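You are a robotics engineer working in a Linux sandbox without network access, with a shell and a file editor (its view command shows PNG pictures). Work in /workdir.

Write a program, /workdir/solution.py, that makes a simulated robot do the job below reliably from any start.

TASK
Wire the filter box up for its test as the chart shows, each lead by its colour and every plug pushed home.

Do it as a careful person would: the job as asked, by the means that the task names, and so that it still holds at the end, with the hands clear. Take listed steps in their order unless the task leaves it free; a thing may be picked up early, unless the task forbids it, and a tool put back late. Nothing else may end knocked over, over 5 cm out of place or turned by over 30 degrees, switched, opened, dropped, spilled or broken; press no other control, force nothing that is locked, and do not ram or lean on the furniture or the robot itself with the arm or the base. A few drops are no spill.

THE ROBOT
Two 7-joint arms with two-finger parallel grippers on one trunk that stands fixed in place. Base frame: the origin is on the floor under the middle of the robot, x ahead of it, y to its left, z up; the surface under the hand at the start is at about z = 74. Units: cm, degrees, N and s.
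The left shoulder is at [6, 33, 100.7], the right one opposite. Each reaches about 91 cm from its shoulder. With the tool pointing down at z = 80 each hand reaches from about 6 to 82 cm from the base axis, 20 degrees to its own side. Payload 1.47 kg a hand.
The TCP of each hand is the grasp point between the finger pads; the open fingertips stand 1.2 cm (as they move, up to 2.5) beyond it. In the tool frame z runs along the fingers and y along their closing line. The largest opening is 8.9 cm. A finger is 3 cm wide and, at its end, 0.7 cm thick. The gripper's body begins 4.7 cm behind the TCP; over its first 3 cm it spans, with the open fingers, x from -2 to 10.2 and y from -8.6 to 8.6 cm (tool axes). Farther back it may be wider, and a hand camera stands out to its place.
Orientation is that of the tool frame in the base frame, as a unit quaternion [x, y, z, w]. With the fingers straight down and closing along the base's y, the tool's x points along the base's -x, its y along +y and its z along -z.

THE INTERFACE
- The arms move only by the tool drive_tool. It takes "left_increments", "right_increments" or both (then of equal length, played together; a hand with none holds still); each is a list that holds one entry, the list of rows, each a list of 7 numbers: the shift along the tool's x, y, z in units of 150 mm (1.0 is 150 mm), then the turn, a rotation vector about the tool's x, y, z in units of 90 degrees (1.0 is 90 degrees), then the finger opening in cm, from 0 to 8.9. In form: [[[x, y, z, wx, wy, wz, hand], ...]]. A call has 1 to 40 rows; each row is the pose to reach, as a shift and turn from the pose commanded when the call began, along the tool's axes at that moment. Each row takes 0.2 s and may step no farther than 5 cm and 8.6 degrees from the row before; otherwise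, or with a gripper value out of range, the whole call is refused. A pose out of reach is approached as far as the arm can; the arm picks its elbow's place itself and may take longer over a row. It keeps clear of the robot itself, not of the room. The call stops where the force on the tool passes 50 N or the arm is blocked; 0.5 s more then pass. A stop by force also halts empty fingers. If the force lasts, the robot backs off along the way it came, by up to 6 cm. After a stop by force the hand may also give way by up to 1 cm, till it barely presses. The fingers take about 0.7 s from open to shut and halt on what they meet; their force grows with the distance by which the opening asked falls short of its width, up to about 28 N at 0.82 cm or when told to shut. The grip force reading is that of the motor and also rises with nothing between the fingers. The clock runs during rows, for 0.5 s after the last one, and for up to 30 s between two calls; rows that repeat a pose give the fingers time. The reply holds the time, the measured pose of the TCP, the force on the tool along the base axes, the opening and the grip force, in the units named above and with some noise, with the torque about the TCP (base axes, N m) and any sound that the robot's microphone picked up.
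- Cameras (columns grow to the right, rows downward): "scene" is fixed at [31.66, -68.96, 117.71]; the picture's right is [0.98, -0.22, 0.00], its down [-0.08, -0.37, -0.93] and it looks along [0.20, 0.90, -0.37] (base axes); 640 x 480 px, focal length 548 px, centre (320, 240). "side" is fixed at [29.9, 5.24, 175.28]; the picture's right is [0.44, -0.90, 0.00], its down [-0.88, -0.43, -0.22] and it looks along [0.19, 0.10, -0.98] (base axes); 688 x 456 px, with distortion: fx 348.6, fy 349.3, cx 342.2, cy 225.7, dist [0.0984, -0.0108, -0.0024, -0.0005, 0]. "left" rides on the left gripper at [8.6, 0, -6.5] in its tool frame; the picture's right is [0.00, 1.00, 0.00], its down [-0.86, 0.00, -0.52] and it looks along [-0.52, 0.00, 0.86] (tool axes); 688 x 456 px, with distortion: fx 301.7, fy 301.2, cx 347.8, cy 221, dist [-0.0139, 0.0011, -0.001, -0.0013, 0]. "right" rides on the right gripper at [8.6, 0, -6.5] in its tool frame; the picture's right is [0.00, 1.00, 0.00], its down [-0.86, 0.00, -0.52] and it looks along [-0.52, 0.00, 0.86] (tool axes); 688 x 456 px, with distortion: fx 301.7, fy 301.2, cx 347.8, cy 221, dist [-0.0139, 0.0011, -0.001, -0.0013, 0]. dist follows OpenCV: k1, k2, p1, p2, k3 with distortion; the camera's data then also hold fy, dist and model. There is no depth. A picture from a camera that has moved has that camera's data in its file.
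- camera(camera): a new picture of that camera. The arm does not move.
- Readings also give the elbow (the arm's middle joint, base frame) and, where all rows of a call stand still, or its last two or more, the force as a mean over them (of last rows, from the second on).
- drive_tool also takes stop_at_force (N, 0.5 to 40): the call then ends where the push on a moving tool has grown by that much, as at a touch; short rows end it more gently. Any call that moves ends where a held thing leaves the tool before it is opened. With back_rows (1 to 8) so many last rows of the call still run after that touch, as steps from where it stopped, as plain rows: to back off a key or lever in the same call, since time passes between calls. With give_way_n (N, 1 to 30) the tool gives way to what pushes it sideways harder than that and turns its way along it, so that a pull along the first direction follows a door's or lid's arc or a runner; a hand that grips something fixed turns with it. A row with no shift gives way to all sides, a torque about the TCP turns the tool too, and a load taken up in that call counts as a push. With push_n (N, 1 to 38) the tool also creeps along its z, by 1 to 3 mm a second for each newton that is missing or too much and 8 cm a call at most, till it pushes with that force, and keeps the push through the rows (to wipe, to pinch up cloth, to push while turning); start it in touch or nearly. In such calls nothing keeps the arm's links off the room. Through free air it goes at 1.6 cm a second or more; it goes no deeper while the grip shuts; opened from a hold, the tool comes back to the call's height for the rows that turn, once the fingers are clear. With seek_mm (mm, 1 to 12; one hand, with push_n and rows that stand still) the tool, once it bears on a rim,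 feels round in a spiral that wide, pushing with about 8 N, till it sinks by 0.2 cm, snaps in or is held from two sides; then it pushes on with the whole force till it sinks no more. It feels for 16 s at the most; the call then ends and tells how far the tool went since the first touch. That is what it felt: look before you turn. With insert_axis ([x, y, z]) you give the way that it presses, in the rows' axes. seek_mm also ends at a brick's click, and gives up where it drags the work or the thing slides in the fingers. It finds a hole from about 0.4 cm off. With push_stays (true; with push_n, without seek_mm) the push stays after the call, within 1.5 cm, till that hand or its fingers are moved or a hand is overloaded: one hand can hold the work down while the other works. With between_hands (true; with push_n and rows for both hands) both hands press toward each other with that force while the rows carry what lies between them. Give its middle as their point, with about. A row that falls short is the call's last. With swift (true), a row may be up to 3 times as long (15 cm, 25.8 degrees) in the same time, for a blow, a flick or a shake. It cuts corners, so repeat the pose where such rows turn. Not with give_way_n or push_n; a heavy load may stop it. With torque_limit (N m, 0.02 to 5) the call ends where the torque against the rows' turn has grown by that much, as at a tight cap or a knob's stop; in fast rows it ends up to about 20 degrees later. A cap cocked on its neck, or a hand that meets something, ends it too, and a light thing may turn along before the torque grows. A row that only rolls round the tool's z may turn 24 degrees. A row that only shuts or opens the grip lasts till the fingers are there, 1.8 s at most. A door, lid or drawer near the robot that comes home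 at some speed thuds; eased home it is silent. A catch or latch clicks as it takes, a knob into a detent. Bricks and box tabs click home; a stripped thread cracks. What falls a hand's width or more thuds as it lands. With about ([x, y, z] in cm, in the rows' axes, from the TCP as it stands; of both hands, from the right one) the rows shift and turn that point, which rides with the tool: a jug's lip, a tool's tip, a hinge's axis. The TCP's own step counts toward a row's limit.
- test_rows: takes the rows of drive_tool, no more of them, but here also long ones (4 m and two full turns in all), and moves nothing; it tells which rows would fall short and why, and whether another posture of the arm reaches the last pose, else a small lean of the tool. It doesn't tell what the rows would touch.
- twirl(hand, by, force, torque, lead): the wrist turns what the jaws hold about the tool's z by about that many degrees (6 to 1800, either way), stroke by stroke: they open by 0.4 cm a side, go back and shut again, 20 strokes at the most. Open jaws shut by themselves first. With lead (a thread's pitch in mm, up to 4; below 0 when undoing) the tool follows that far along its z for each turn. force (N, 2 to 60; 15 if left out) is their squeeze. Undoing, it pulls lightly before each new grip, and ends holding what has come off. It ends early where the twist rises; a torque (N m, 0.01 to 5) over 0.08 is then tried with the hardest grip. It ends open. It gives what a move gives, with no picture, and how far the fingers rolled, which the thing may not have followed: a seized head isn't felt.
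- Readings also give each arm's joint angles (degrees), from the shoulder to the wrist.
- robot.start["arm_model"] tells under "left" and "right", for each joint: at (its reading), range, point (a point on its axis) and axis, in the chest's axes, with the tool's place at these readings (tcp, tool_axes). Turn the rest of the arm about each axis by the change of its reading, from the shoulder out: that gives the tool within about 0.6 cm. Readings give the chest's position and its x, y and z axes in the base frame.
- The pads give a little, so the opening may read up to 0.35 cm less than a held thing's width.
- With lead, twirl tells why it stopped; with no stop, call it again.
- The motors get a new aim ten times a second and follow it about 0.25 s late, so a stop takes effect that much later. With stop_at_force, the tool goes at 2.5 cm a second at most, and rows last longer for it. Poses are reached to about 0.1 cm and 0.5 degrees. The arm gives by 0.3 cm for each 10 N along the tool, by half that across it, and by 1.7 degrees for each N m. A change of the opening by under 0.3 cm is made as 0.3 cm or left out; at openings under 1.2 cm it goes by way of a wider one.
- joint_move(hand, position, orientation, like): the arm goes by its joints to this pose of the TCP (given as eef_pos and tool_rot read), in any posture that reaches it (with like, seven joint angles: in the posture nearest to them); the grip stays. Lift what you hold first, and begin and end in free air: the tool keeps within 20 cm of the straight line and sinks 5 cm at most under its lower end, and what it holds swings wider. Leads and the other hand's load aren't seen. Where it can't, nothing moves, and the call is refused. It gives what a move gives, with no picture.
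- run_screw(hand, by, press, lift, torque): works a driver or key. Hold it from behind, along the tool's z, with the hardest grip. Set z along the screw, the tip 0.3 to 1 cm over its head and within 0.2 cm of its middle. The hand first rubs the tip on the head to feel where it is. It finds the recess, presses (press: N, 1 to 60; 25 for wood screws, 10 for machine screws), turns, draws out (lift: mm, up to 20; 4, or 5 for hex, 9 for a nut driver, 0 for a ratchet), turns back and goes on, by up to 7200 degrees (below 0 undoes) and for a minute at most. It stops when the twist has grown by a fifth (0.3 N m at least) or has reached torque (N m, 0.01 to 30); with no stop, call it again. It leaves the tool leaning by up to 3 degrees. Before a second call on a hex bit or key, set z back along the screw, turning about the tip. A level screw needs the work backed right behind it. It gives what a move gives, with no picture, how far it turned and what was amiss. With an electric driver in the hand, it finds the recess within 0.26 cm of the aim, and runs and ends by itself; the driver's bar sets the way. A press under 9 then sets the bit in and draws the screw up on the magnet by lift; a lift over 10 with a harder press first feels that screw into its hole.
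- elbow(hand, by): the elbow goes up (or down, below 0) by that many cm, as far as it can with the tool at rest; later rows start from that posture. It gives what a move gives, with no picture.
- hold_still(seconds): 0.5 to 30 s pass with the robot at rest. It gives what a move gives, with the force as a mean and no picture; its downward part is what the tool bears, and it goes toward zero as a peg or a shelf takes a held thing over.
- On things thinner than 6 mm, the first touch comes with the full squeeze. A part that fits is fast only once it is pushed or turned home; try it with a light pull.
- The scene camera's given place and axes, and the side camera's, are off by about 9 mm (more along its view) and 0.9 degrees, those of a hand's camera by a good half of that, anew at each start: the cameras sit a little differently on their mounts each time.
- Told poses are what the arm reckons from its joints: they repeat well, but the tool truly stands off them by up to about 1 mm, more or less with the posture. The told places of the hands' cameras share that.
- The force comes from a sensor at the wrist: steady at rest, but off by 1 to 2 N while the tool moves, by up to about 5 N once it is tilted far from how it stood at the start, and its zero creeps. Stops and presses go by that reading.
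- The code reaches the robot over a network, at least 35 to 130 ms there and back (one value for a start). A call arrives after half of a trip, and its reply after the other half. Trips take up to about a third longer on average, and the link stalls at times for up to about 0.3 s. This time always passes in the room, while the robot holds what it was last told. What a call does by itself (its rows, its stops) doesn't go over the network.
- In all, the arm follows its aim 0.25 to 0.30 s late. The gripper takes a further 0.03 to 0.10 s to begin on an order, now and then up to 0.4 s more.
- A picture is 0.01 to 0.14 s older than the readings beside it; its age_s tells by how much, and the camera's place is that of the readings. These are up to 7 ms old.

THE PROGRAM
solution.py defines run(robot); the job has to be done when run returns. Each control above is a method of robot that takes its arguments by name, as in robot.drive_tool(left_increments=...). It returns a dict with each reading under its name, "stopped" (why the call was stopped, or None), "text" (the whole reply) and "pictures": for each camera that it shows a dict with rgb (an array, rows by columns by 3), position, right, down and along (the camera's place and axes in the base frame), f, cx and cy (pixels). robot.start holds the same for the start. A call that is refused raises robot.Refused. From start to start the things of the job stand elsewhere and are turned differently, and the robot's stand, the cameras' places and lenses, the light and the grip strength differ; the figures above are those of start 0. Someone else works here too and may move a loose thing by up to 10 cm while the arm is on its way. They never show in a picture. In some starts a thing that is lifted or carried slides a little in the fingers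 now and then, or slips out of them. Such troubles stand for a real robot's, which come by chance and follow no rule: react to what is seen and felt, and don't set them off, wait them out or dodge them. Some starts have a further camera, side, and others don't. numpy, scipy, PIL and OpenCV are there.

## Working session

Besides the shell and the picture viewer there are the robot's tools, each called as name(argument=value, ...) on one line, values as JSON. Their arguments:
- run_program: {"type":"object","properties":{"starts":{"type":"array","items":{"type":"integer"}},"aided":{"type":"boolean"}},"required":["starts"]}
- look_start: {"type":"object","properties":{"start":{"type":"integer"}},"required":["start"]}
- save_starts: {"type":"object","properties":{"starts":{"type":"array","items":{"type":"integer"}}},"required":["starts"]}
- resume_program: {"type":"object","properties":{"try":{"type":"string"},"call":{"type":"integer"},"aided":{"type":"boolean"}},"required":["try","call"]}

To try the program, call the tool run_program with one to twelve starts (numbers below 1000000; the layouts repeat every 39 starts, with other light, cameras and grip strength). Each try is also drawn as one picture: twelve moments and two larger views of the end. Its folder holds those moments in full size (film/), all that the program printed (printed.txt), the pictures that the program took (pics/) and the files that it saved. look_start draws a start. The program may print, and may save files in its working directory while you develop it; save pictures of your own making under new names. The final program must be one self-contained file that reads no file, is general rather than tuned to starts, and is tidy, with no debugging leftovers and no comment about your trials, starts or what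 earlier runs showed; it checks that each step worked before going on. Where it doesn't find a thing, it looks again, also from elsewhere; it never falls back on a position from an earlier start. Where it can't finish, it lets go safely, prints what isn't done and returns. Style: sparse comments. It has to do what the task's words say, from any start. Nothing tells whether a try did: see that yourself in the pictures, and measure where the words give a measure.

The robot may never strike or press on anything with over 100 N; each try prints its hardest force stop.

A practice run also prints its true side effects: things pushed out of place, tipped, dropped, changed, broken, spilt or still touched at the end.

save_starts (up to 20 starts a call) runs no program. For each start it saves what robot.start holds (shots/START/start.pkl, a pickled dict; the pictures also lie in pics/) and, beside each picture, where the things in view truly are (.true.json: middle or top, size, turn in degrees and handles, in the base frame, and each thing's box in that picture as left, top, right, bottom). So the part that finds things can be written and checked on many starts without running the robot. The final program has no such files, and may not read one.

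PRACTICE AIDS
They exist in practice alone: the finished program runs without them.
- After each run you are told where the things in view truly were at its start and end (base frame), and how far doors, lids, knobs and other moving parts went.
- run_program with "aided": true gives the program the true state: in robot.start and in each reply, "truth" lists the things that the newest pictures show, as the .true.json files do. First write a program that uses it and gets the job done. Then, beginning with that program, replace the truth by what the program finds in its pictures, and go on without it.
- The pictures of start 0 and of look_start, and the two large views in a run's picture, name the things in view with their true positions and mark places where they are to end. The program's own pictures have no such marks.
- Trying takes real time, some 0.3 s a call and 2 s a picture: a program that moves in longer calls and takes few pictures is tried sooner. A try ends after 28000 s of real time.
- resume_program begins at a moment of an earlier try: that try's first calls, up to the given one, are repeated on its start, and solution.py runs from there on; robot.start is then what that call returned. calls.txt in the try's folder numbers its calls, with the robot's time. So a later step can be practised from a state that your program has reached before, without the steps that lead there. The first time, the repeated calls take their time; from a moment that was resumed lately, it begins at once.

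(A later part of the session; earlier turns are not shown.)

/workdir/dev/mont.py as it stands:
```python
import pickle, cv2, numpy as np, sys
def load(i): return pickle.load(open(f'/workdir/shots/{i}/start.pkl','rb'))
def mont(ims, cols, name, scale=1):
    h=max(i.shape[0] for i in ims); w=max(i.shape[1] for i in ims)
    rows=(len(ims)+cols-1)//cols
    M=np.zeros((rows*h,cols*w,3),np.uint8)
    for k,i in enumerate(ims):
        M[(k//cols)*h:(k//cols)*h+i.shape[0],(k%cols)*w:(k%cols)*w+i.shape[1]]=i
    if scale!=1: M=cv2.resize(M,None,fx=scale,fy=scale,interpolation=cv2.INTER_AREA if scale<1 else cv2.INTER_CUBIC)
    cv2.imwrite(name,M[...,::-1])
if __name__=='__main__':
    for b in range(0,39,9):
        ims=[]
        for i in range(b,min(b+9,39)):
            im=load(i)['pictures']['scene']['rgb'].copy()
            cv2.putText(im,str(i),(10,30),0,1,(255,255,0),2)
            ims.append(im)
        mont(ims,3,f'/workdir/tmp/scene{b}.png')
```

View /workdir/tmp/scene0.png

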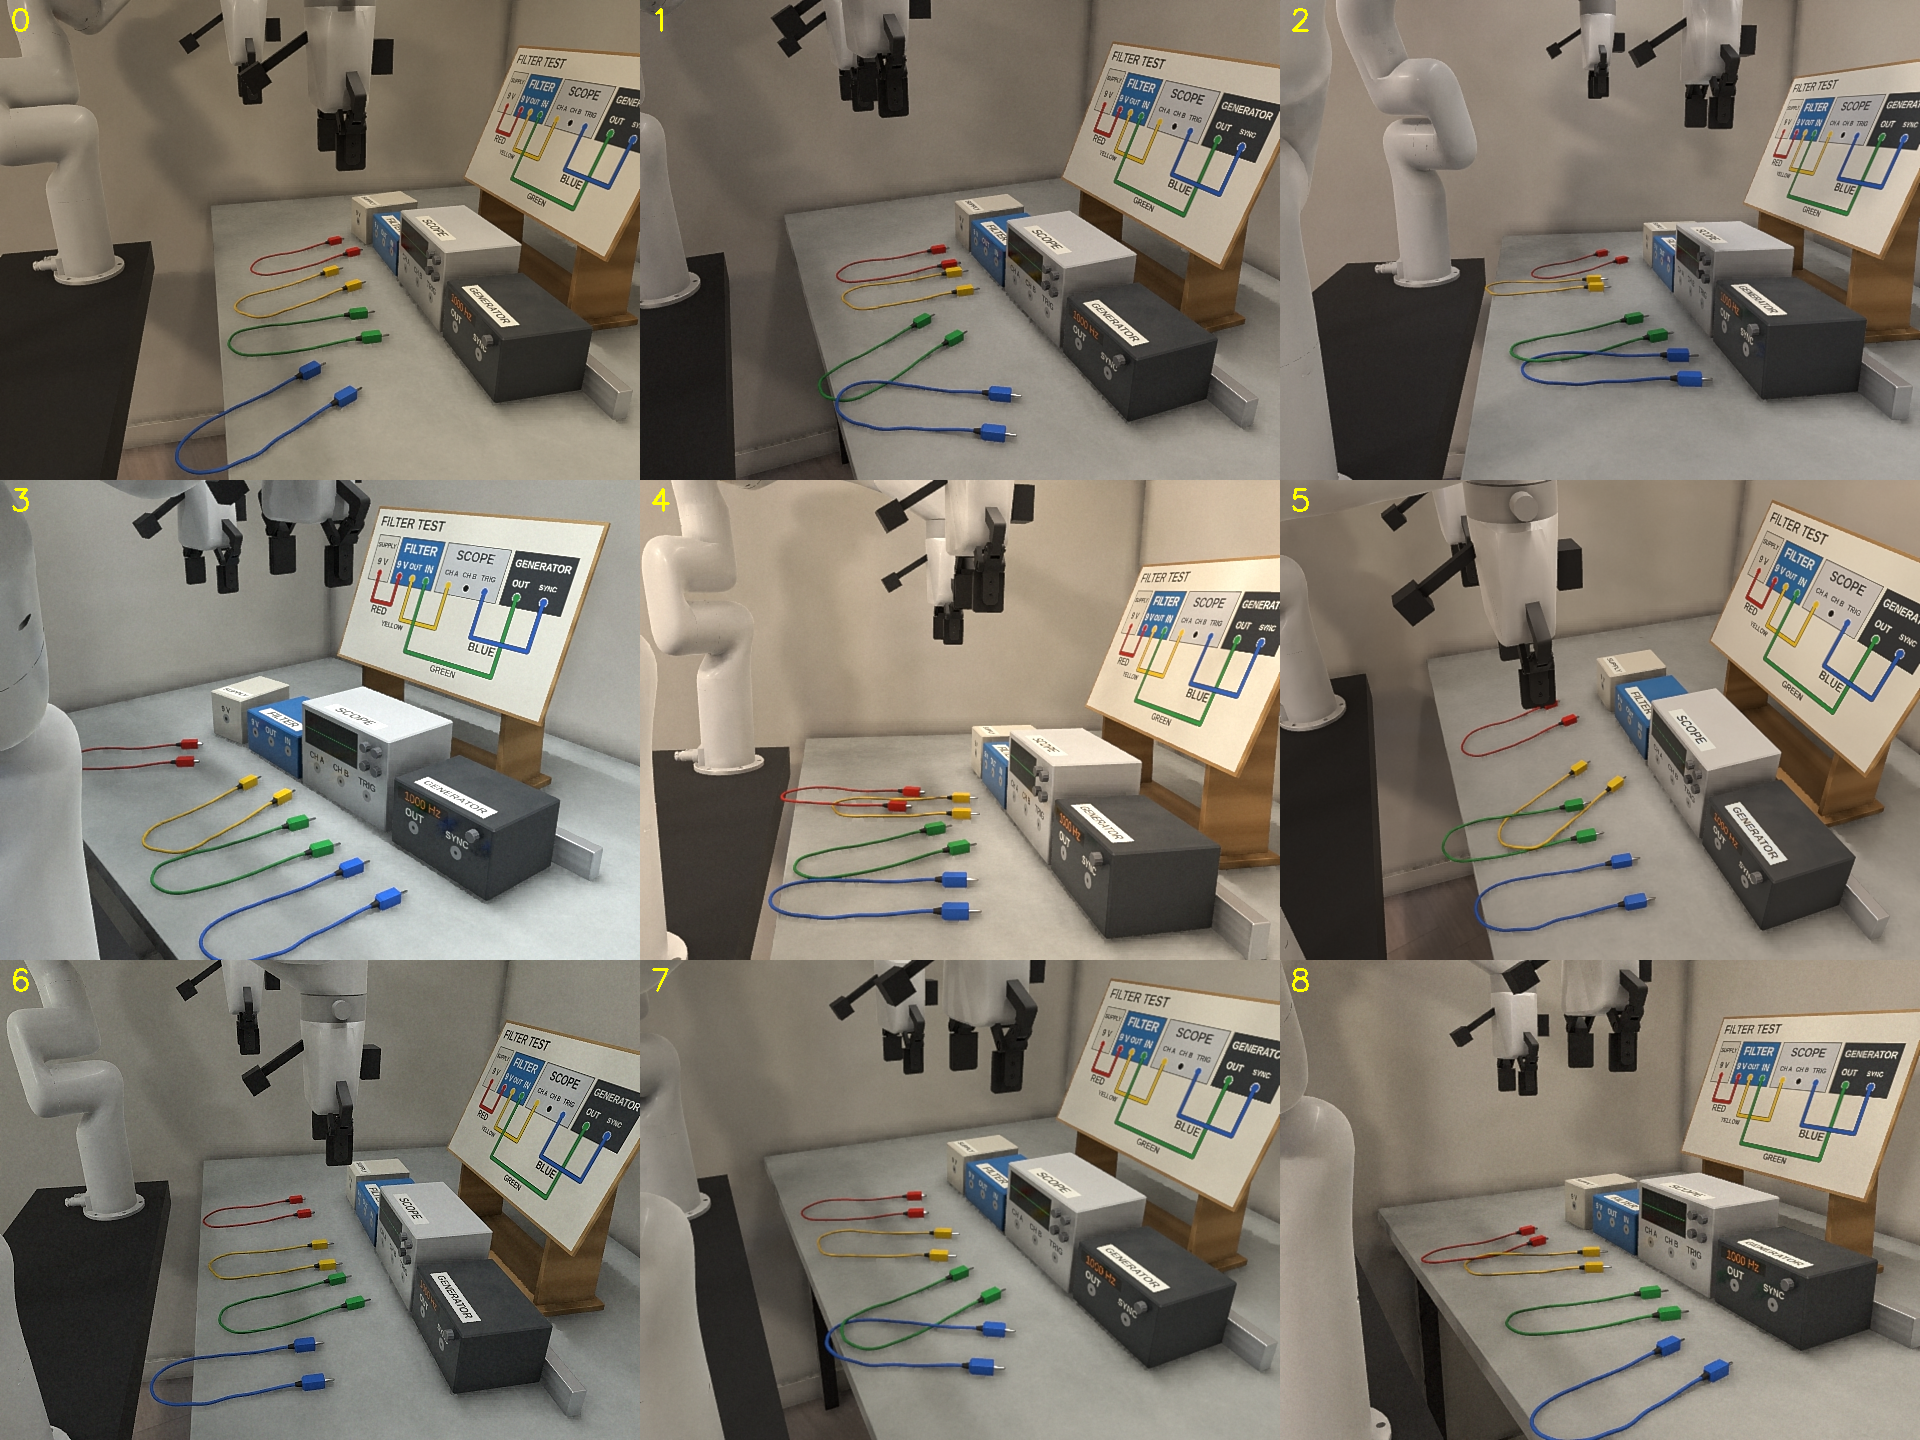

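```bash
cd /workdir; sed -n '121,300p' tmp/all.txt | cut -c1-330; cat > dev/m2.py <<'E'
from mont import *
ims=[]
for i in range(9,39):
    im=load(i)['pictures']['scene']['rgb'].copy()
    cv2.putText(im,str(i),(10,30),0,1,(255,255,0),2)
    ims.append(im)
mont(ims[:15],4,'/workdir/tmp/sa.png',0.75)
mont(ims[15:],4,'/workdir/tmp/sb.png',0.75)
E
cd dev; python3 m2.py
```

```text
21 ['scene', 'right', 'left', 'side'] [36.03, 29.05, 111.86] [38.82, -5.18, 107.47] [0.0, 0.01, 100.7] 301.7 (456, 688, 3)
     power unit (61.8, 32.0, 78.2) [8.0, 12.0, 8.5] -88.0
     filter box (63.0, 19.0, 77.7) [15.0, 12.0, 7.5] -90.0
     oscilloscope (62.6, 1.0, 80.7) [19.0, 12.9, 13.5] -90.0
     signal generator (62.5, -17.5, 78.7) [16.0, 12.9, 9.5] -90.0
     [('red', 48.6, 28.3, -84.0, 4.8), ('red', 49.4, 21.1, -84.0, 4.8), ('yel', 47.2, 16.4, -61.0, 5.2), ('yel', 50.6, 10.1, -61.0, 5.2), ('gre', 47.4, 0.9, -69.0, 5.2), ('gre', 50.0, -5.8, -69.0, 5.2), ('blu', 37.8, -12.6, -86.0, 5.2), ('blu', 38.2, -19.8, -86.0, 5.2)]
22 ['scene', 'right', 'left', 'side'] [36.39, 14.61, 109.93] [40.47, -22.47, 110.38] [0.0, 0.01, 100.71] 301.7 (456, 688, 3)
     [('red', 52.7, 9.2, -88.0, 4.8), ('yel', 59.9, 2.3, -96.0, 5.2), ('red', 53.0, 2.0, -88.0, 4.8), ('yel', 59.2, -4.8, -97.0, 5.2), ('gre', 56.3, -12.4, -79.0, 5.2), ('gre', 56.8, -18.6, -79.0, 5.2), ('blu', 59.0, -23.7, -106.0, 5.2), ('blu', 56.9, -30.4, -106.0, 5.2)]
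23 ['scene', 'right', 'left', 'side'] [35.48, 16.55, 109.41] [36.82, -13.36, 111.65] [-0.01, 0.01, 100.7] 301.7 (456, 688, 3)
     [('red', 57.3, 26.6, -103.0, 4.8), ('red', 55.6, 19.6, -103.0, 4.8), ('yel', 61.7, 9.4, -117.0, 5.2), ('yel', 58.4, 3.0, -117.0, 5.2), ('gre', 60.9, -4.6, -89.0, 5.2), ('gre', 61.1, -11.8, -89.0, 5.2), ('blu', 61.4, -22.6, -96.0, 5.2), ('blu', 60.6, -29.8, -96.0, 5.2)]
24 ['scene', 'right', 'left', 'side'] [36.38, 28.73, 110.24] [38.29, -8.08, 110.99] [-0.0, -0.0, 100.7] 301.7 (456, 688, 3)
     [('red', 53.5, 35.3, -62.0, 4.8), ('red', 56.9, 28.9, -62.0, 4.8), ('yel', 56.0, 22.6, -61.0, 5.2), ('yel', 59.4, 16.3, -61.0, 5.2), ('gre', 60.5, 2.2, -116.0, 5.2), ('gre', 58.6, -5.0, -116.0, 5.2), ('blu', 54.3, -10.4, -56.0, 5.2), ('blu', 58.3, -16.3, -56.0, 5.2)]
25 ['scene', 'right', 'left', 'side'] [38.16, 26.18, 105.89] [51.84, -5.3, 102.86] [0.01, -0.0, 100.71] 301.7 (456, 688, 3)
     power unit (63.0, 36.5, 78.2) [8.0, 12.0, 8.5] -90.0
     filter box (63.0, 24.0, 77.7) [15.0, 12.0, 7.5] -90.0
     oscilloscope (62.6, 6.0, 80.7) [19.0, 12.9, 13.5] -90.0
     signal generator (62.3, -13.3, 78.7) [16.0, 12.9, 9.5] -90.0
     [('red', 48.2, 32.8, -86.0, 4.8), ('red', 48.7, 25.6, -86.0, 4.8), ('yel', 48.1, 18.8, -99.0, 5.2), ('yel', 47.0, 11.7, -99.0, 5.2), ('gre', 46.1, 3.1, -88.0, 5.2), ('gre', 46.3, -4.1, -88.0, 5.2), ('blu', 49.3, -8.9, -75.0, 5.2), ('blu', 51.1, -15.9, -75.0, 5.2)]
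26 ['scene', 'right', 'left', 'side'] [45.21, 28.43, 102.49] [42.68, -18.01, 103.06] [-0.01, 0.01, 100.7] 301.7 (456, 688, 3)
     power unit (68.0, 26.5, 78.2) [8.0, 12.0, 8.5] -90.0
     filter box (68.0, 14.0, 77.7) [15.0, 12.0, 7.5] -90.0
     oscilloscope (67.5, -4.0, 80.7) [19.0, 12.9, 13.5] -90.0
     signal generator (67.5, -22.5, 78.7) [16.0, 12.9, 9.5] -90.0
     [('red', 55.0, 22.0, -130.0, 4.8), ('red', 50.4, 16.5, -130.0, 4.8), ('yel', 52.0, 11.6, -99.0, 5.2), ('yel', 50.8, 4.5, -99.0, 5.2), ('gre', 50.9, -4.1, -69.0, 5.2), ('gre', 53.3, -10.8, -70.0, 5.2), ('blu', 49.3, -20.5, -134.0, 5.2), ('blu', 44.5, -26.1, -128.0, 5.2)]
27 ['scene', 'right', 'left', 'side'] [42.12, 19.23, 103.8] [37.17, -12.37, 111.0] [-0.02, -0.0, 100.72] 301.7 (456, 688, 3)
     power unit (55.2, 27.7, 78.2) [8.0, 12.0, 8.5] -82.0
     filter box (58.0, 14.0, 77.7) [15.0, 12.0, 7.5] -90.0
     oscilloscope (57.5, -4.0, 80.7) [19.0, 12.9, 13.5] -90.0
     signal generator (57.5, -22.5, 78.7) [16.0, 12.9, 9.5] -90.0
     [('red', 43.1, 30.6, -93.0, 4.8), ('red', 42.7, 23.4, -93.0, 4.8), ('yel', 44.4, 7.1, -82.0, 5.2), ('yel', 45.7, 0.0, -85.0, 5.2), ('gre', 43.2, -5.8, -117.0, 5.2), ('gre', 40.4, -12.0, -117.0, 5.2), ('blu', 46.2, -16.6, -92.0, 5.2), ('blu', 45.9, -23.8, -92.0, 5.2)]
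28 ['scene', 'right', 'left', 'side'] [42.08, 19.31, 105.54] [40.08, -22.98, 104.92] [-0.0, -0.01, 100.7] 301.7 (456, 688, 3)
     power unit (71.6, 22.9, 78.2) [8.0, 12.0, 8.5] -84.0
     filter box (73.0, 9.0, 77.7) [15.0, 12.0, 7.5] -90.0
     oscilloscope (72.5, -9.0, 80.7) [19.0, 12.9, 13.5] -90.0
     signal generator (72.5, -27.5, 78.7) [16.0, 12.9, 9.5] -90.0
     [('red', 60.3, 24.0, -101.0, 4.8), ('red', 58.9, 16.9, -101.0, 4.8), ('yel', 57.9, 10.3, -103.0, 5.2), ('yel', 56.2, 3.2, -103.0, 5.2), ('gre', 61.6, -8.7, -95.0, 5.2), ('gre', 60.9, -15.8, -95.0, 5.2), ('blu', 52.1, -19.0, -98.0, 5.2), ('blu', 51.1, -26.1, -98.0, 5.2)]
29 ['scene', 'right', 'left', 'side'] [43.07, 17.01, 106.1] [36.36, -14.5, 110.12] [-0.0, -0.0, 100.68] 301.7 (456, 688, 3)
     power unit (66.5, 22.2, 78.2) [8.0, 12.0, 8.5] -89.0
     filter box (68.0, 9.0, 77.7) [15.0, 12.0, 7.5] -90.0
     oscilloscope (67.5, -9.0, 80.7) [19.0, 12.9, 13.5] -90.0
     [('red', 51.5, 23.1, -123.0, 4.8), ('red', 47.7, 17.0, -123.0, 4.8), ('yel', 55.0, 12.2, -76.0, 5.2), ('yel', 56.7, 5.2, -76.0, 5.2), ('gre', 49.9, -10.2, -76.0, 5.2), ('gre', 50.5, -17.2, -80.0, 5.2), ('blu', 53.0, -27.7, -110.0, 5.2), ('blu', 50.7, -34.6, -112.0, 5.2)]
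30 ['scene', 'right', 'left', 'side'] [42.86, 17.46, 106.96] [36.65, -13.78, 108.13] [0.01, 0.0, 100.71] 301.7 (456, 688, 3)
     power unit (61.5, 27.3, 78.2) [8.0, 12.0, 8.5] -85.0
     filter box (63.0, 14.0, 77.7) [15.0, 12.0, 7.5] -90.0
     oscilloscope (62.5, -4.0, 80.7) [19.0, 12.9, 13.5] -90.0
     signal generator (62.5, -22.5, 78.7) [16.0, 12.9, 9.5] -90.0
     [('red', 48.5, 24.9, -89.0, 4.8), ('red', 48.6, 17.7, -89.0, 4.8), ('yel', 51.8, 9.0, -106.0, 5.2), ('yel', 49.8, 2.1, -106.0, 5.2), ('gre', 45.5, -6.1, -90.0, 5.2), ('gre', 45.5, -13.3, -90.0, 5.2), ('blu', 35.1, -14.4, -59.0, 5.2), ('blu', 38.8, -20.6, -59.0, 5.2)]
31 ['scene', 'right', 'left', 'side'] [36.31, 14.65, 109.77] [37.8, -10.05, 107.0] [-0.01, -0.01, 100.7] 301.7 (456, 688, 3)
     filter box (68.0, 14.0, 77.7) [15.0, 12.0, 7.5] -90.0
     oscilloscope (67.5, -4.0, 80.7) [19.0, 12.9, 13.5] -90.0
     signal generator (66.7, -22.6, 78.7) [16.0, 12.9, 9.5] -89.0
     [('red', 54.3, 26.4, -124.0, 4.8), ('red', 50.3, 20.4, -124.0, 4.8), ('yel', 51.2, 10.8, -53.0, 5.2), ('gre', 41.8, 7.6, -79.0, 5.2), ('yel', 55.5, 5.0, -53.0, 5.2), ('gre', 43.2, 0.5, -78.0, 5.2), ('blu', 50.7, -23.0, -65.0, 5.2), ('blu', 53.7, -29.5, -65.0, 5.2)]
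32 ['scene', 'right', 'left', 'side'] [36.82, 13.26, 110.37] [34.31, -18.86, 111.16] [-0.01, 0.0, 100.69] 301.7 (456, 688, 3)
     [('red', 61.0, 27.8, -102.0, 4.8), ('red', 59.5, 20.8, -102.0, 4.8), ('yel', 54.3, 9.9, -56.0, 5.2), ('yel', 58.3, 4.0, -57.0, 5.2), ('gre', 55.4, -2.9, -97.0, 5.2), ('gre', 54.2, -10.1, -97.0, 5.2), ('blu', 54.9, -14.0, -84.0, 5.2), ('blu', 55.6, -21.2, -84.0, 5.2)]
33 ['scene', 'right', 'left', 'side'] [37.7, 10.56, 107.97] [47.06, -29.42, 100.87] [0.01, -0.02, 100.69] 301.7 (456, 688, 3)
     power unit (58.0, 16.5, 78.2) [8.0, 12.0, 8.5] -90.0
     filter box (58.0, 4.0, 77.7) [15.0, 12.0, 7.5] -90.0
     oscilloscope (57.5, -14.0, 80.7) [19.0, 12.9, 13.5] -90.0
     signal generator (56.6, -32.8, 78.7) [16.0, 12.9, 9.5] -89.0
     [('red', 38.4, 16.1, -83.0, 4.8), ('red', 39.3, 9.0, -83.0, 4.8), ('yel', 43.6, -3.6, -92.0, 5.2), ('yel', 43.3, -10.8, -92.0, 5.2), ('gre', 43.1, -15.6, -69.0, 5.2), ('gre', 45.6, -22.4, -69.0, 5.2), ('blu', 42.5, -31.0, -88.0, 5.2), ('blu', 42.7, -38.2, -88.0, 5.2)]
34 ['scene', 'right', 'left', 'side'] [40.82, 34.38, 104.91] [38.82, -5.23, 108.63] [0.01, -0.03, 100.7] 301.7 (456, 688, 3)
     power unit (65.5, 37.1, 78.2) [8.0, 12.0, 8.5] -89.0
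     filter box (68.0, 24.0, 77.7) [15.0, 12.0, 7.5] -90.0
     oscilloscope (67.6, 6.0, 80.7) [19.0, 12.9, 13.5] -90.0
     signal generator (67.5, -12.5, 78.7) [16.0, 12.9, 9.5] -90.0
     [('red', 52.8, 35.8, -91.0, 4.8), ('red', 52.7, 28.6, -91.0, 4.8), ('yel', 57.5, 20.5, -98.0, 5.2), ('yel', 56.5, 13.4, -98.0, 5.2), ('gre', 54.5, 6.2, -87.0, 5.2), ('gre', 54.9, -1.0, -87.0, 5.2), ('blu', 53.2, -14.1, -63.0, 5.2), ('blu', 56.4, -20.5, -63.0, 5.2)]
35 ['scene', 'right', 'left', 'side'] [45.04, 34.6, 106.79] [59.85, -8.63, 104.17] [-0.01, -0.0, 100.7] 301.7 (456, 688, 3)
     power unit (58.0, 31.5, 78.2) [8.0, 12.0, 8.5] -90.0
     filter box (58.0, 19.0, 77.7) [15.0, 12.0, 7.5] -90.0
     oscilloscope (57.6, 1.0, 80.7) [19.0, 12.9, 13.5] -90.0
     signal generator (56.5, -18.3, 78.7) [16.0, 12.9, 9.5] -92.0
     [('red', 42.9, 29.0, -69.0, 4.8), ('red', 45.4, 22.2, -69.0, 4.8), ('yel', 41.4, 16.5, -74.0, 5.2), ('yel', 43.4, 9.6, -74.0, 5.2), ('gre', 40.5, 0.4, -94.0, 5.2), ('gre', 38.8, -6.6, -90.0, 5.2), ('blu', 39.8, -12.7, -108.0, 5.2), ('blu', 37.1, -19.3, -113.0, 5.2)]
36 ['scene', 'right', 'left', 'side'] [44.59, 12.37, 103.85] [35.96, -15.49, 109.28] [-0.0, 0.01, 100.71] 301.7 (456, 688, 3)
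     power unit (73.0, 21.5, 78.2) [8.0, 12.0, 8.5] -90.0
     filter box (73.0, 9.0, 77.7) [15.0, 12.0, 7.5] -90.0
     oscilloscope (72.5, -9.0, 80.7) [19.0, 12.9, 13.5] -90.0
     [('red', 60.3, 27.6, -100.0, 4.8), ('red', 59.1, 20.5, -100.0, 4.8), ('yel', 61.1, 3.4, -88.0, 5.2), ('yel', 61.3, -3.8, -88.0, 5.2), ('gre', 52.8, -5.9, -125.0, 5.2), ('gre', 48.8, -11.8, -124.0, 5.2), ('blu', 59.1, -29.5, -124.0, 5.2), ('blu', 55.1, -35.5, -124.0, 5.2)]
37 ['scene', 'right', 'left', 'side'] [43.83, 25.48, 108.94] [36.75, -13.43, 111.82] [0.01, 0.02, 100.71] 301.7 (456, 688, 3)
     power unit (60.3, 26.9, 78.2) [8.0, 12.0, 8.5] -89.0
     filter box (63.0, 14.0, 77.7) [15.0, 12.0, 7.5] -90.0
     oscilloscope (62.5, -4.0, 80.7) [19.0, 12.9, 13.5] -90.0
     signal generator (62.5, -22.5, 78.7) [16.0, 12.9, 9.5] -90.0
     [('red', 42.3, 22.1, -81.0, 4.8), ('red', 43.4, 15.0, -81.0, 4.8), ('yel', 46.8, 10.4, -92.0, 5.2), ('yel', 46.6, 3.2, -92.0, 5.2), ('gre', 48.4, -7.7, -63.0, 5.2), ('gre', 51.6, -14.1, -63.0, 5.2), ('blu', 47.7, -23.1, -62.0, 5.2), ('blu', 51.1, -29.5, -62.0, 5.2)]
38 ['scene', 'right', 'left', 'side'] [35.72, 16.06, 110.13] [42.45, -18.43, 107.26] [-0.01, 0.0, 100.7] 301.7 (456, 688, 3)
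     power unit (58.0, 26.5, 78.2) [8.0, 12.0, 8.5] -90.0
     filter box (58.0, 14.0, 77.7) [15.0, 12.0, 7.5] -90.0
     oscilloscope (57.5, -4.0, 80.7) [19.0, 12.9, 13.5] -90.0
     signal generator (57.5, -22.5, 78.7) [16.0, 12.9, 9.5] -90.0
     [('red', 44.9, 30.4, -76.0, 4.8), ('red', 46.4, 23.5, -80.0, 4.8), ('yel', 43.3, 12.0, -124.0, 5.2), ('yel', 39.0, 6.3, -128.0, 5.2), ('gre', 45.9, -4.8, -114.0, 5.2), ('gre', 43.0, -11.4, -114.0, 5.2), ('blu', 42.8, -21.1, -55.0, 5.2), ('blu', 46.9, -27.0, -55.0, 5.2)]
```

View /workdir/tmp/sa.png

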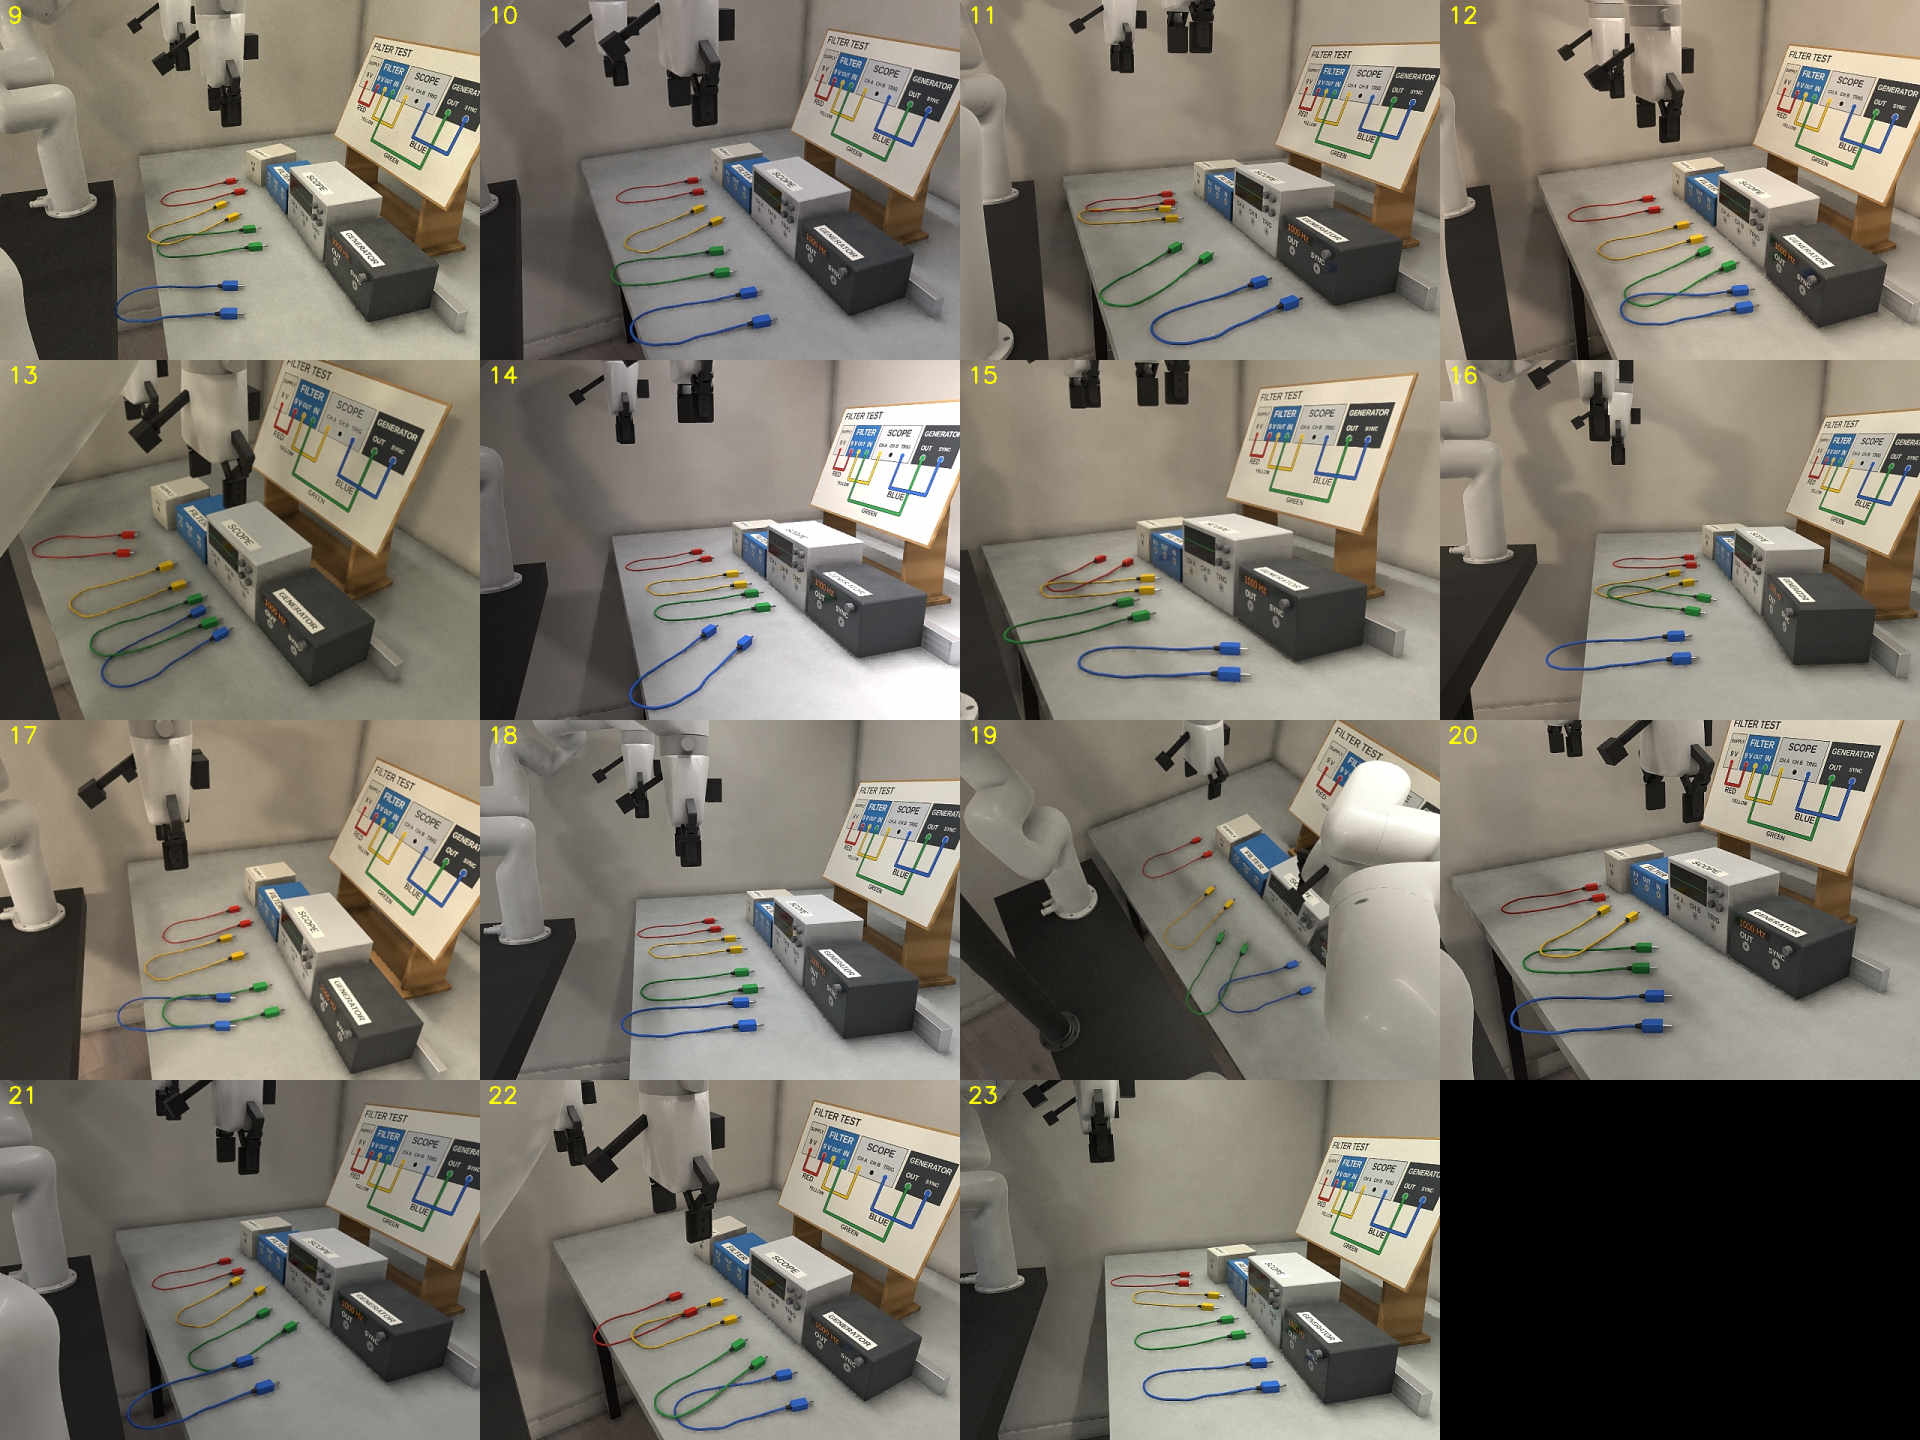

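View /workdir/tmp/sb.png

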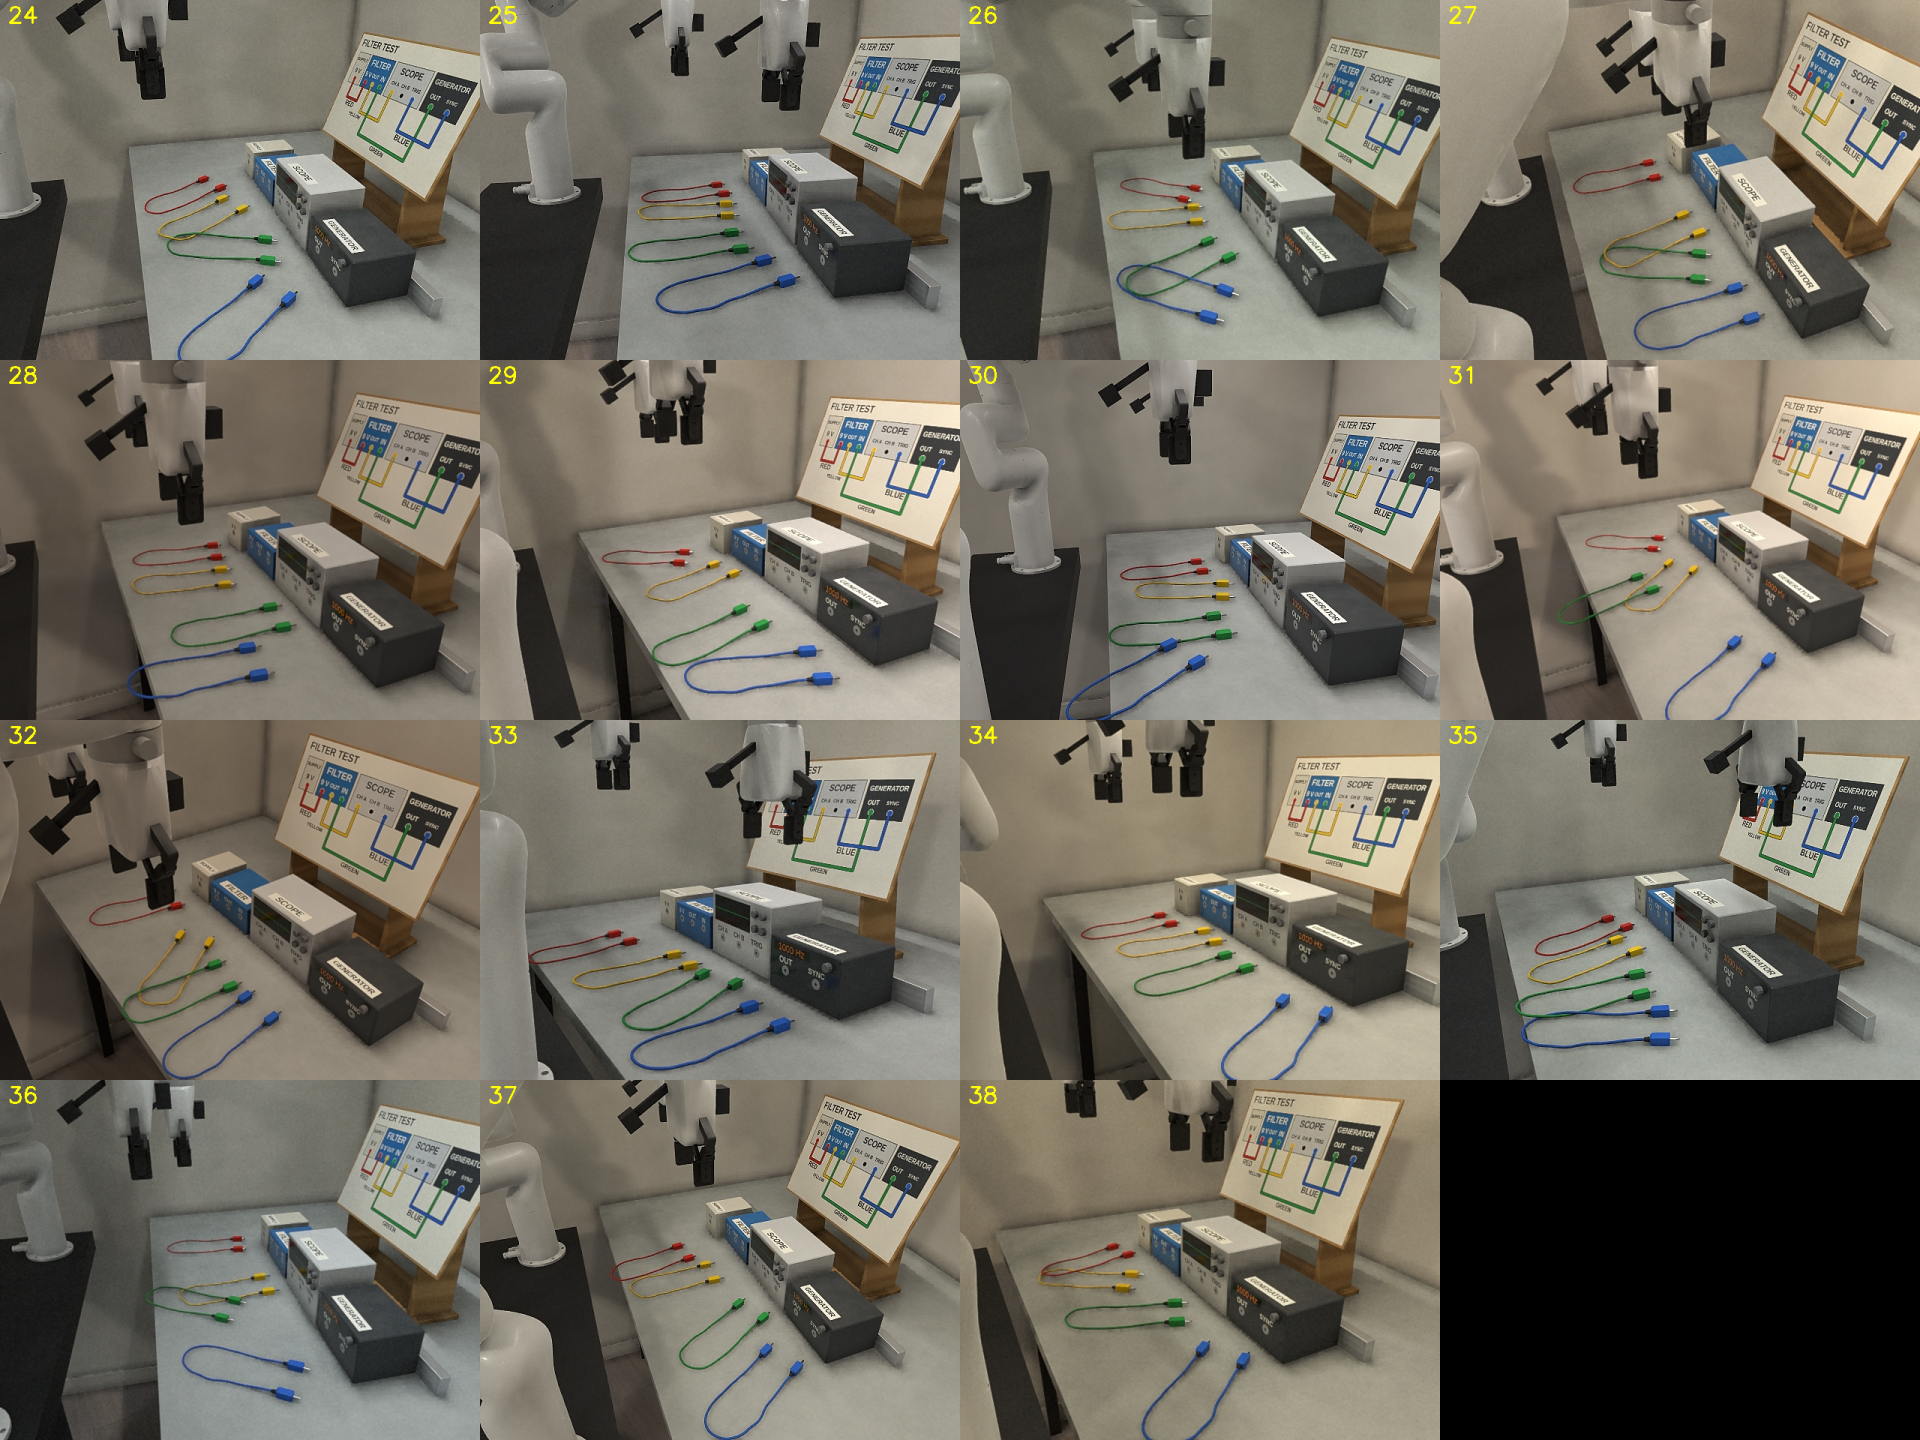

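```bash
cd /workdir; cat > dev/base0.py <<'E'
import numpy as np, cv2, pickle
from scipy.spatial.transform import Rotation as Rot

DOWN = np.diag([-1.0, 1.0, -1.0])
def ori(yaw=0.0, tilt=0.0, roll=0.0):
    return Rot.from_euler('ZYX', [yaw, -tilt, roll], degrees=True).as_matrix() @ DOWN

class Bot:
    def __init__(s, robot):
        s.r = robot; s.last = robot.start; s.cmd = {}; s.grip = {}; s.log=[]
        for h in ('left', 'right'):
            s.cmd[h] = s.pose(h); s.grip[h] = min(8.9, s.last[h + '_grip_width'])
    def pose(s, h):
        return np.array(s.last[h + '_eef_pos'], float), Rot.from_quat(s.last[h + '_tool_rot']).as_matrix()
    def rows(s, h, p, R, g, step=4.0, turn=7.0, n=1):
        p0, R0 = s.cmd[h]
        d = R0.T @ (np.asarray(p, float) - p0); w = Rot.from_matrix(R0.T @ R).as_rotvec(degrees=True)
        n = max(n, int(np.ceil(np.linalg.norm(d) / step)), int(np.ceil(np.linalg.norm(w) / turn)))
        return [[*(d * k / n / 15), *(w * k / n / 90), g] for k in range(1, n + 1)]
    def go(s, h, p, R=None, g=None, step=4.0, turn=7.0, n=1, hold=0, **kw):
        if R is None: R = s.cmd[h][1]
        if g is None: g = s.grip[h]
        rows = s.rows(h, p, R, g, step, turn, n); rows += [rows[-1]] * hold
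        s.last = s.r.drive_tool(**{h + '_increments': [[[float(v) for v in r] for r in rows]]}, **kw)
        s.grip[h] = g
        s.cmd[h] = s.pose(h) if (s.last['stopped'] or kw.get('push_n')) else (np.array(p, float), R)
        q, Q = s.pose(h)
        print('go', h, np.round(p, 2), 'err', np.round(q - p, 2), np.round(Rot.from_matrix(Q @ R.T).as_rotvec(degrees=True), 2), 'F', s.last[h + '_ft_force'], 'w', s.last[h+'_grip_width'], 't', s.last['clock'], s.last['stopped'], list(s.last.get('pictures', {})))
        return s.last
    def pic(s, c, tag=''):
        r = s.r.camera(camera=c); s.last = r
        d = dict(r['pictures'][c]); d['cam'] = c; d['tag'] = tag; d['truth'] = r.get('truth')
        for h in ('left', 'right'): d[h] = s.pose(h); d[h+'_w'] = r[h+'_grip_width']
        s.log.append(d)
        return d
    def save(s):
        pickle.dump(s.log, open('log.pkl', 'wb'))
E
cat > dev/e1.py <<'E'
def run(robot):
    b = Bot(robot)
    r = b.go('left', [40, 26, 100], ori(0, 20)); print(r['text'])
    b.go('right', [40, -25, 100], ori(0, 20))
    b.pic('left'); b.pic('right'); print(b.last['text'])
    for y, z, x, t, yaw in ((30, 84, 54, 20, 0), (30, 82, 54, 35, 0), (22, 81, 56, 20, 0), (10, 83, 54, 30, 0), (2, 83, 54, 30, 0)):
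        b.go('left', [x, y, z], ori(yaw, t)); b.pic('left'); print(b.last['left_joint angles'])
    b.go('left', [45, 15, 86], ori(0, 0), g=1.4)
    b.go('right', [52, -12, 83], ori(0, 30)); b.pic('right')
    b.go('right', [45, -12, 90], ori(0, 30))
    b.go('right', [45, -12, 92], ori(80, 55), g=8.9); b.pic('right'); b.pic('scene'); print(b.last['right_joint angles'])
    b.go('right', [45, -15, 100], ori(0, 60)); b.pic('right')
    b.go('left', [54.3, 14.5, 79], ori(20, 20), g=3, hold=3); b.pic('left')
    b.go('left', [54.3, 14.5, 86], ori(20, 20), g=3)
    b.save()
E
cat dev/base0.py dev/e1.py > solution.py
```

```text
(no output)
```

run_program(starts=[0], aided=true)

```text
start 0: the program crashed; ended at 4 s after 3 calls; force stops 0; side effects: none; picture: runs/003_start0/film.png
truly, at the start (base frame, cm): red lead middle [44.4, 28.3, 74.3]; red plug middle [54.9, 35.5, 74.7], turned -72.0 degrees; red plug middle [57.1, 28.6, 74.7], turned -72.0 degrees; yellow lead middle [40.6, 13.1, 74.3]; yellow plug middle [51.0, 20.8, 74.7], turned -70.0 degrees; yellow plug middle [53.5, 14.1, 74.7], turned -70.0 degrees; green lead middle [39.4, 0.6, 74.3]; green plug middle [51.7, 4.2, 74.7], turned -90.0 degrees; green plug middle [51.7, -3.0, 74.7], turned -90.0 degrees; blue lead middle [32.0, -18.0, 74.2]; blue plug middle [41.3, -9.1, 74.7], turned -63.0 degrees; blue plug middle [44.7, -15.5, 74.7], turned -63.0 degrees; signal generator middle [67.5, -12.5, 78.7], turned -90.0 degrees; oscilloscope middle [67.6, 6.0, 80.7], turned -90.0 degrees; power unit middle [66.3, 37.5, 78.2], turned -82.0 degrees; filter box middle [68.0, 24.0, 77.7], turned -90.0 degrees
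truly, at the end (base frame, cm): red lead middle [44.4, 28.3, 74.3]; red plug middle [54.9, 35.5, 74.7], turned -72.0 degrees; red plug middle [57.1, 28.6, 74.7], turned -72.0 degrees; yellow lead middle [40.6, 13.1, 74.3]; yellow plug middle [51.0, 20.8, 74.7], turned -70.0 degrees; yellow plug middle [53.5, 14.1, 74.7], turned -70.0 degrees; green lead middle [39.4, 0.6, 74.3]; green plug middle [51.7, 4.2, 74.7], turned -90.0 degrees; green plug middle [51.7, -3.0, 74.7], turned -90.0 degrees; blue lead middle [32.0, -18.0, 74.2]; blue plug middle [41.3, -9.1, 74.7], turned -63.0 degrees; blue plug middle [44.7, -15.5, 74.7], turned -63.0 degrees; filter box middle [68.0, 24.0, 77.7], turned -90.0 degrees; power unit middle [66.3, 37.5, 78.2], turned -82.0 degrees; signal generator middle [67.5, -12.5, 78.7], turned -90.0 degrees; oscilloscope middle [67.6, 6.0, 80.7], turned -90.0 degrees
go left [ 40  26 100] err [-0.02  0.02  0.05] [-0.04 -0.15  0.23] F [0.3, 0.2, 0.1] w 8.89 t 1.4 None []
clock: 1.4
left_eef_pos: [39.98, 26.02, 100.05]
left_tool_rot: [-0.002, 0.985, 0.0, 0.175]
left_ft_force: [0.3, 0.2, 0.1]
left_ft_torque: [-0.03, 0.04, 0.0]
left_grip_width: 8.89
left_grasp_force: 0.1
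left_joint angles: [65.2, -55.4, -39.2, 149.4, -47.5, 67.1, -129.2]
left_elbow: [-0.12, 54.19, 120.7]
right_eef_pos: [45.25, -9.65, 104.48]
right_tool_rot: [0.0, 1.0, 0.0, 0.0]
right_ft_force: [-0.2, -0.6, 0.2]
right_ft_torque: [0.08, -0.03, 0.01]
right_grip_width: 8.89
right_grasp_force: 0.0
right_joint angles: [26.4, -4.4, 4.2, 109.1, 0.4, 75.3, -149.5]
right_elbow: [8.49, -31.31, 130.28]
left joints allow a turn about the tool's z of: [60.0, -360.0]
chest position: [-0.01, -0.0, 100.68]
chest axes: [[1.0, 0.0, 0.0], [0.0, 1.0, 0.0], [0.0, 0.0, 1.0]]
go right [ 40 -25 100] err [0.07 0.09 0.06] [-0.02  0.08  0.11] F [0.1, -0.7, 0.3] w 8.89 t 3.7 None []
Traceback (most recent call last):
  File "solution.py", line 42, in run
    b.pic('left'); b.pic('right'); print(b.last['text'])
    ~~~~~^^^^^^^^
  File "solution.py", line 33, in pic
    for h in ('left', 'right'): d[h] = s.pose(h); d[h+'_w'] = r[h+'_grip_width']
                                       ~~~~~~^^^
  File "solution.py", line 14, in pose
    return np.array(s.last[h + '_eef_pos'], float), Rot.from_quat(s.last[h + '_tool_rot']).as_matrix()
                    ~~~~~~^^^^^^^^^^^^^^^^
KeyError: 'left_eef_pos'
```

```bash
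cd /workdir; sed -i "s/r = s.r.camera(camera=c); s.last = r/r = s.r.camera(camera=c); s.lp = r/; s/d\[h+'_w'\] = r\[h/d[h+'_w'] = s.last[h/" dev/base0.py; sed -i "s/print(b.last\['text'\])/print(b.lp['text'], list(b.lp))/; s/; print(r\['text'\])//" dev/e1.py; cat dev/base0.py dev/e1.py > solution.py
```

```text
(no output)
```

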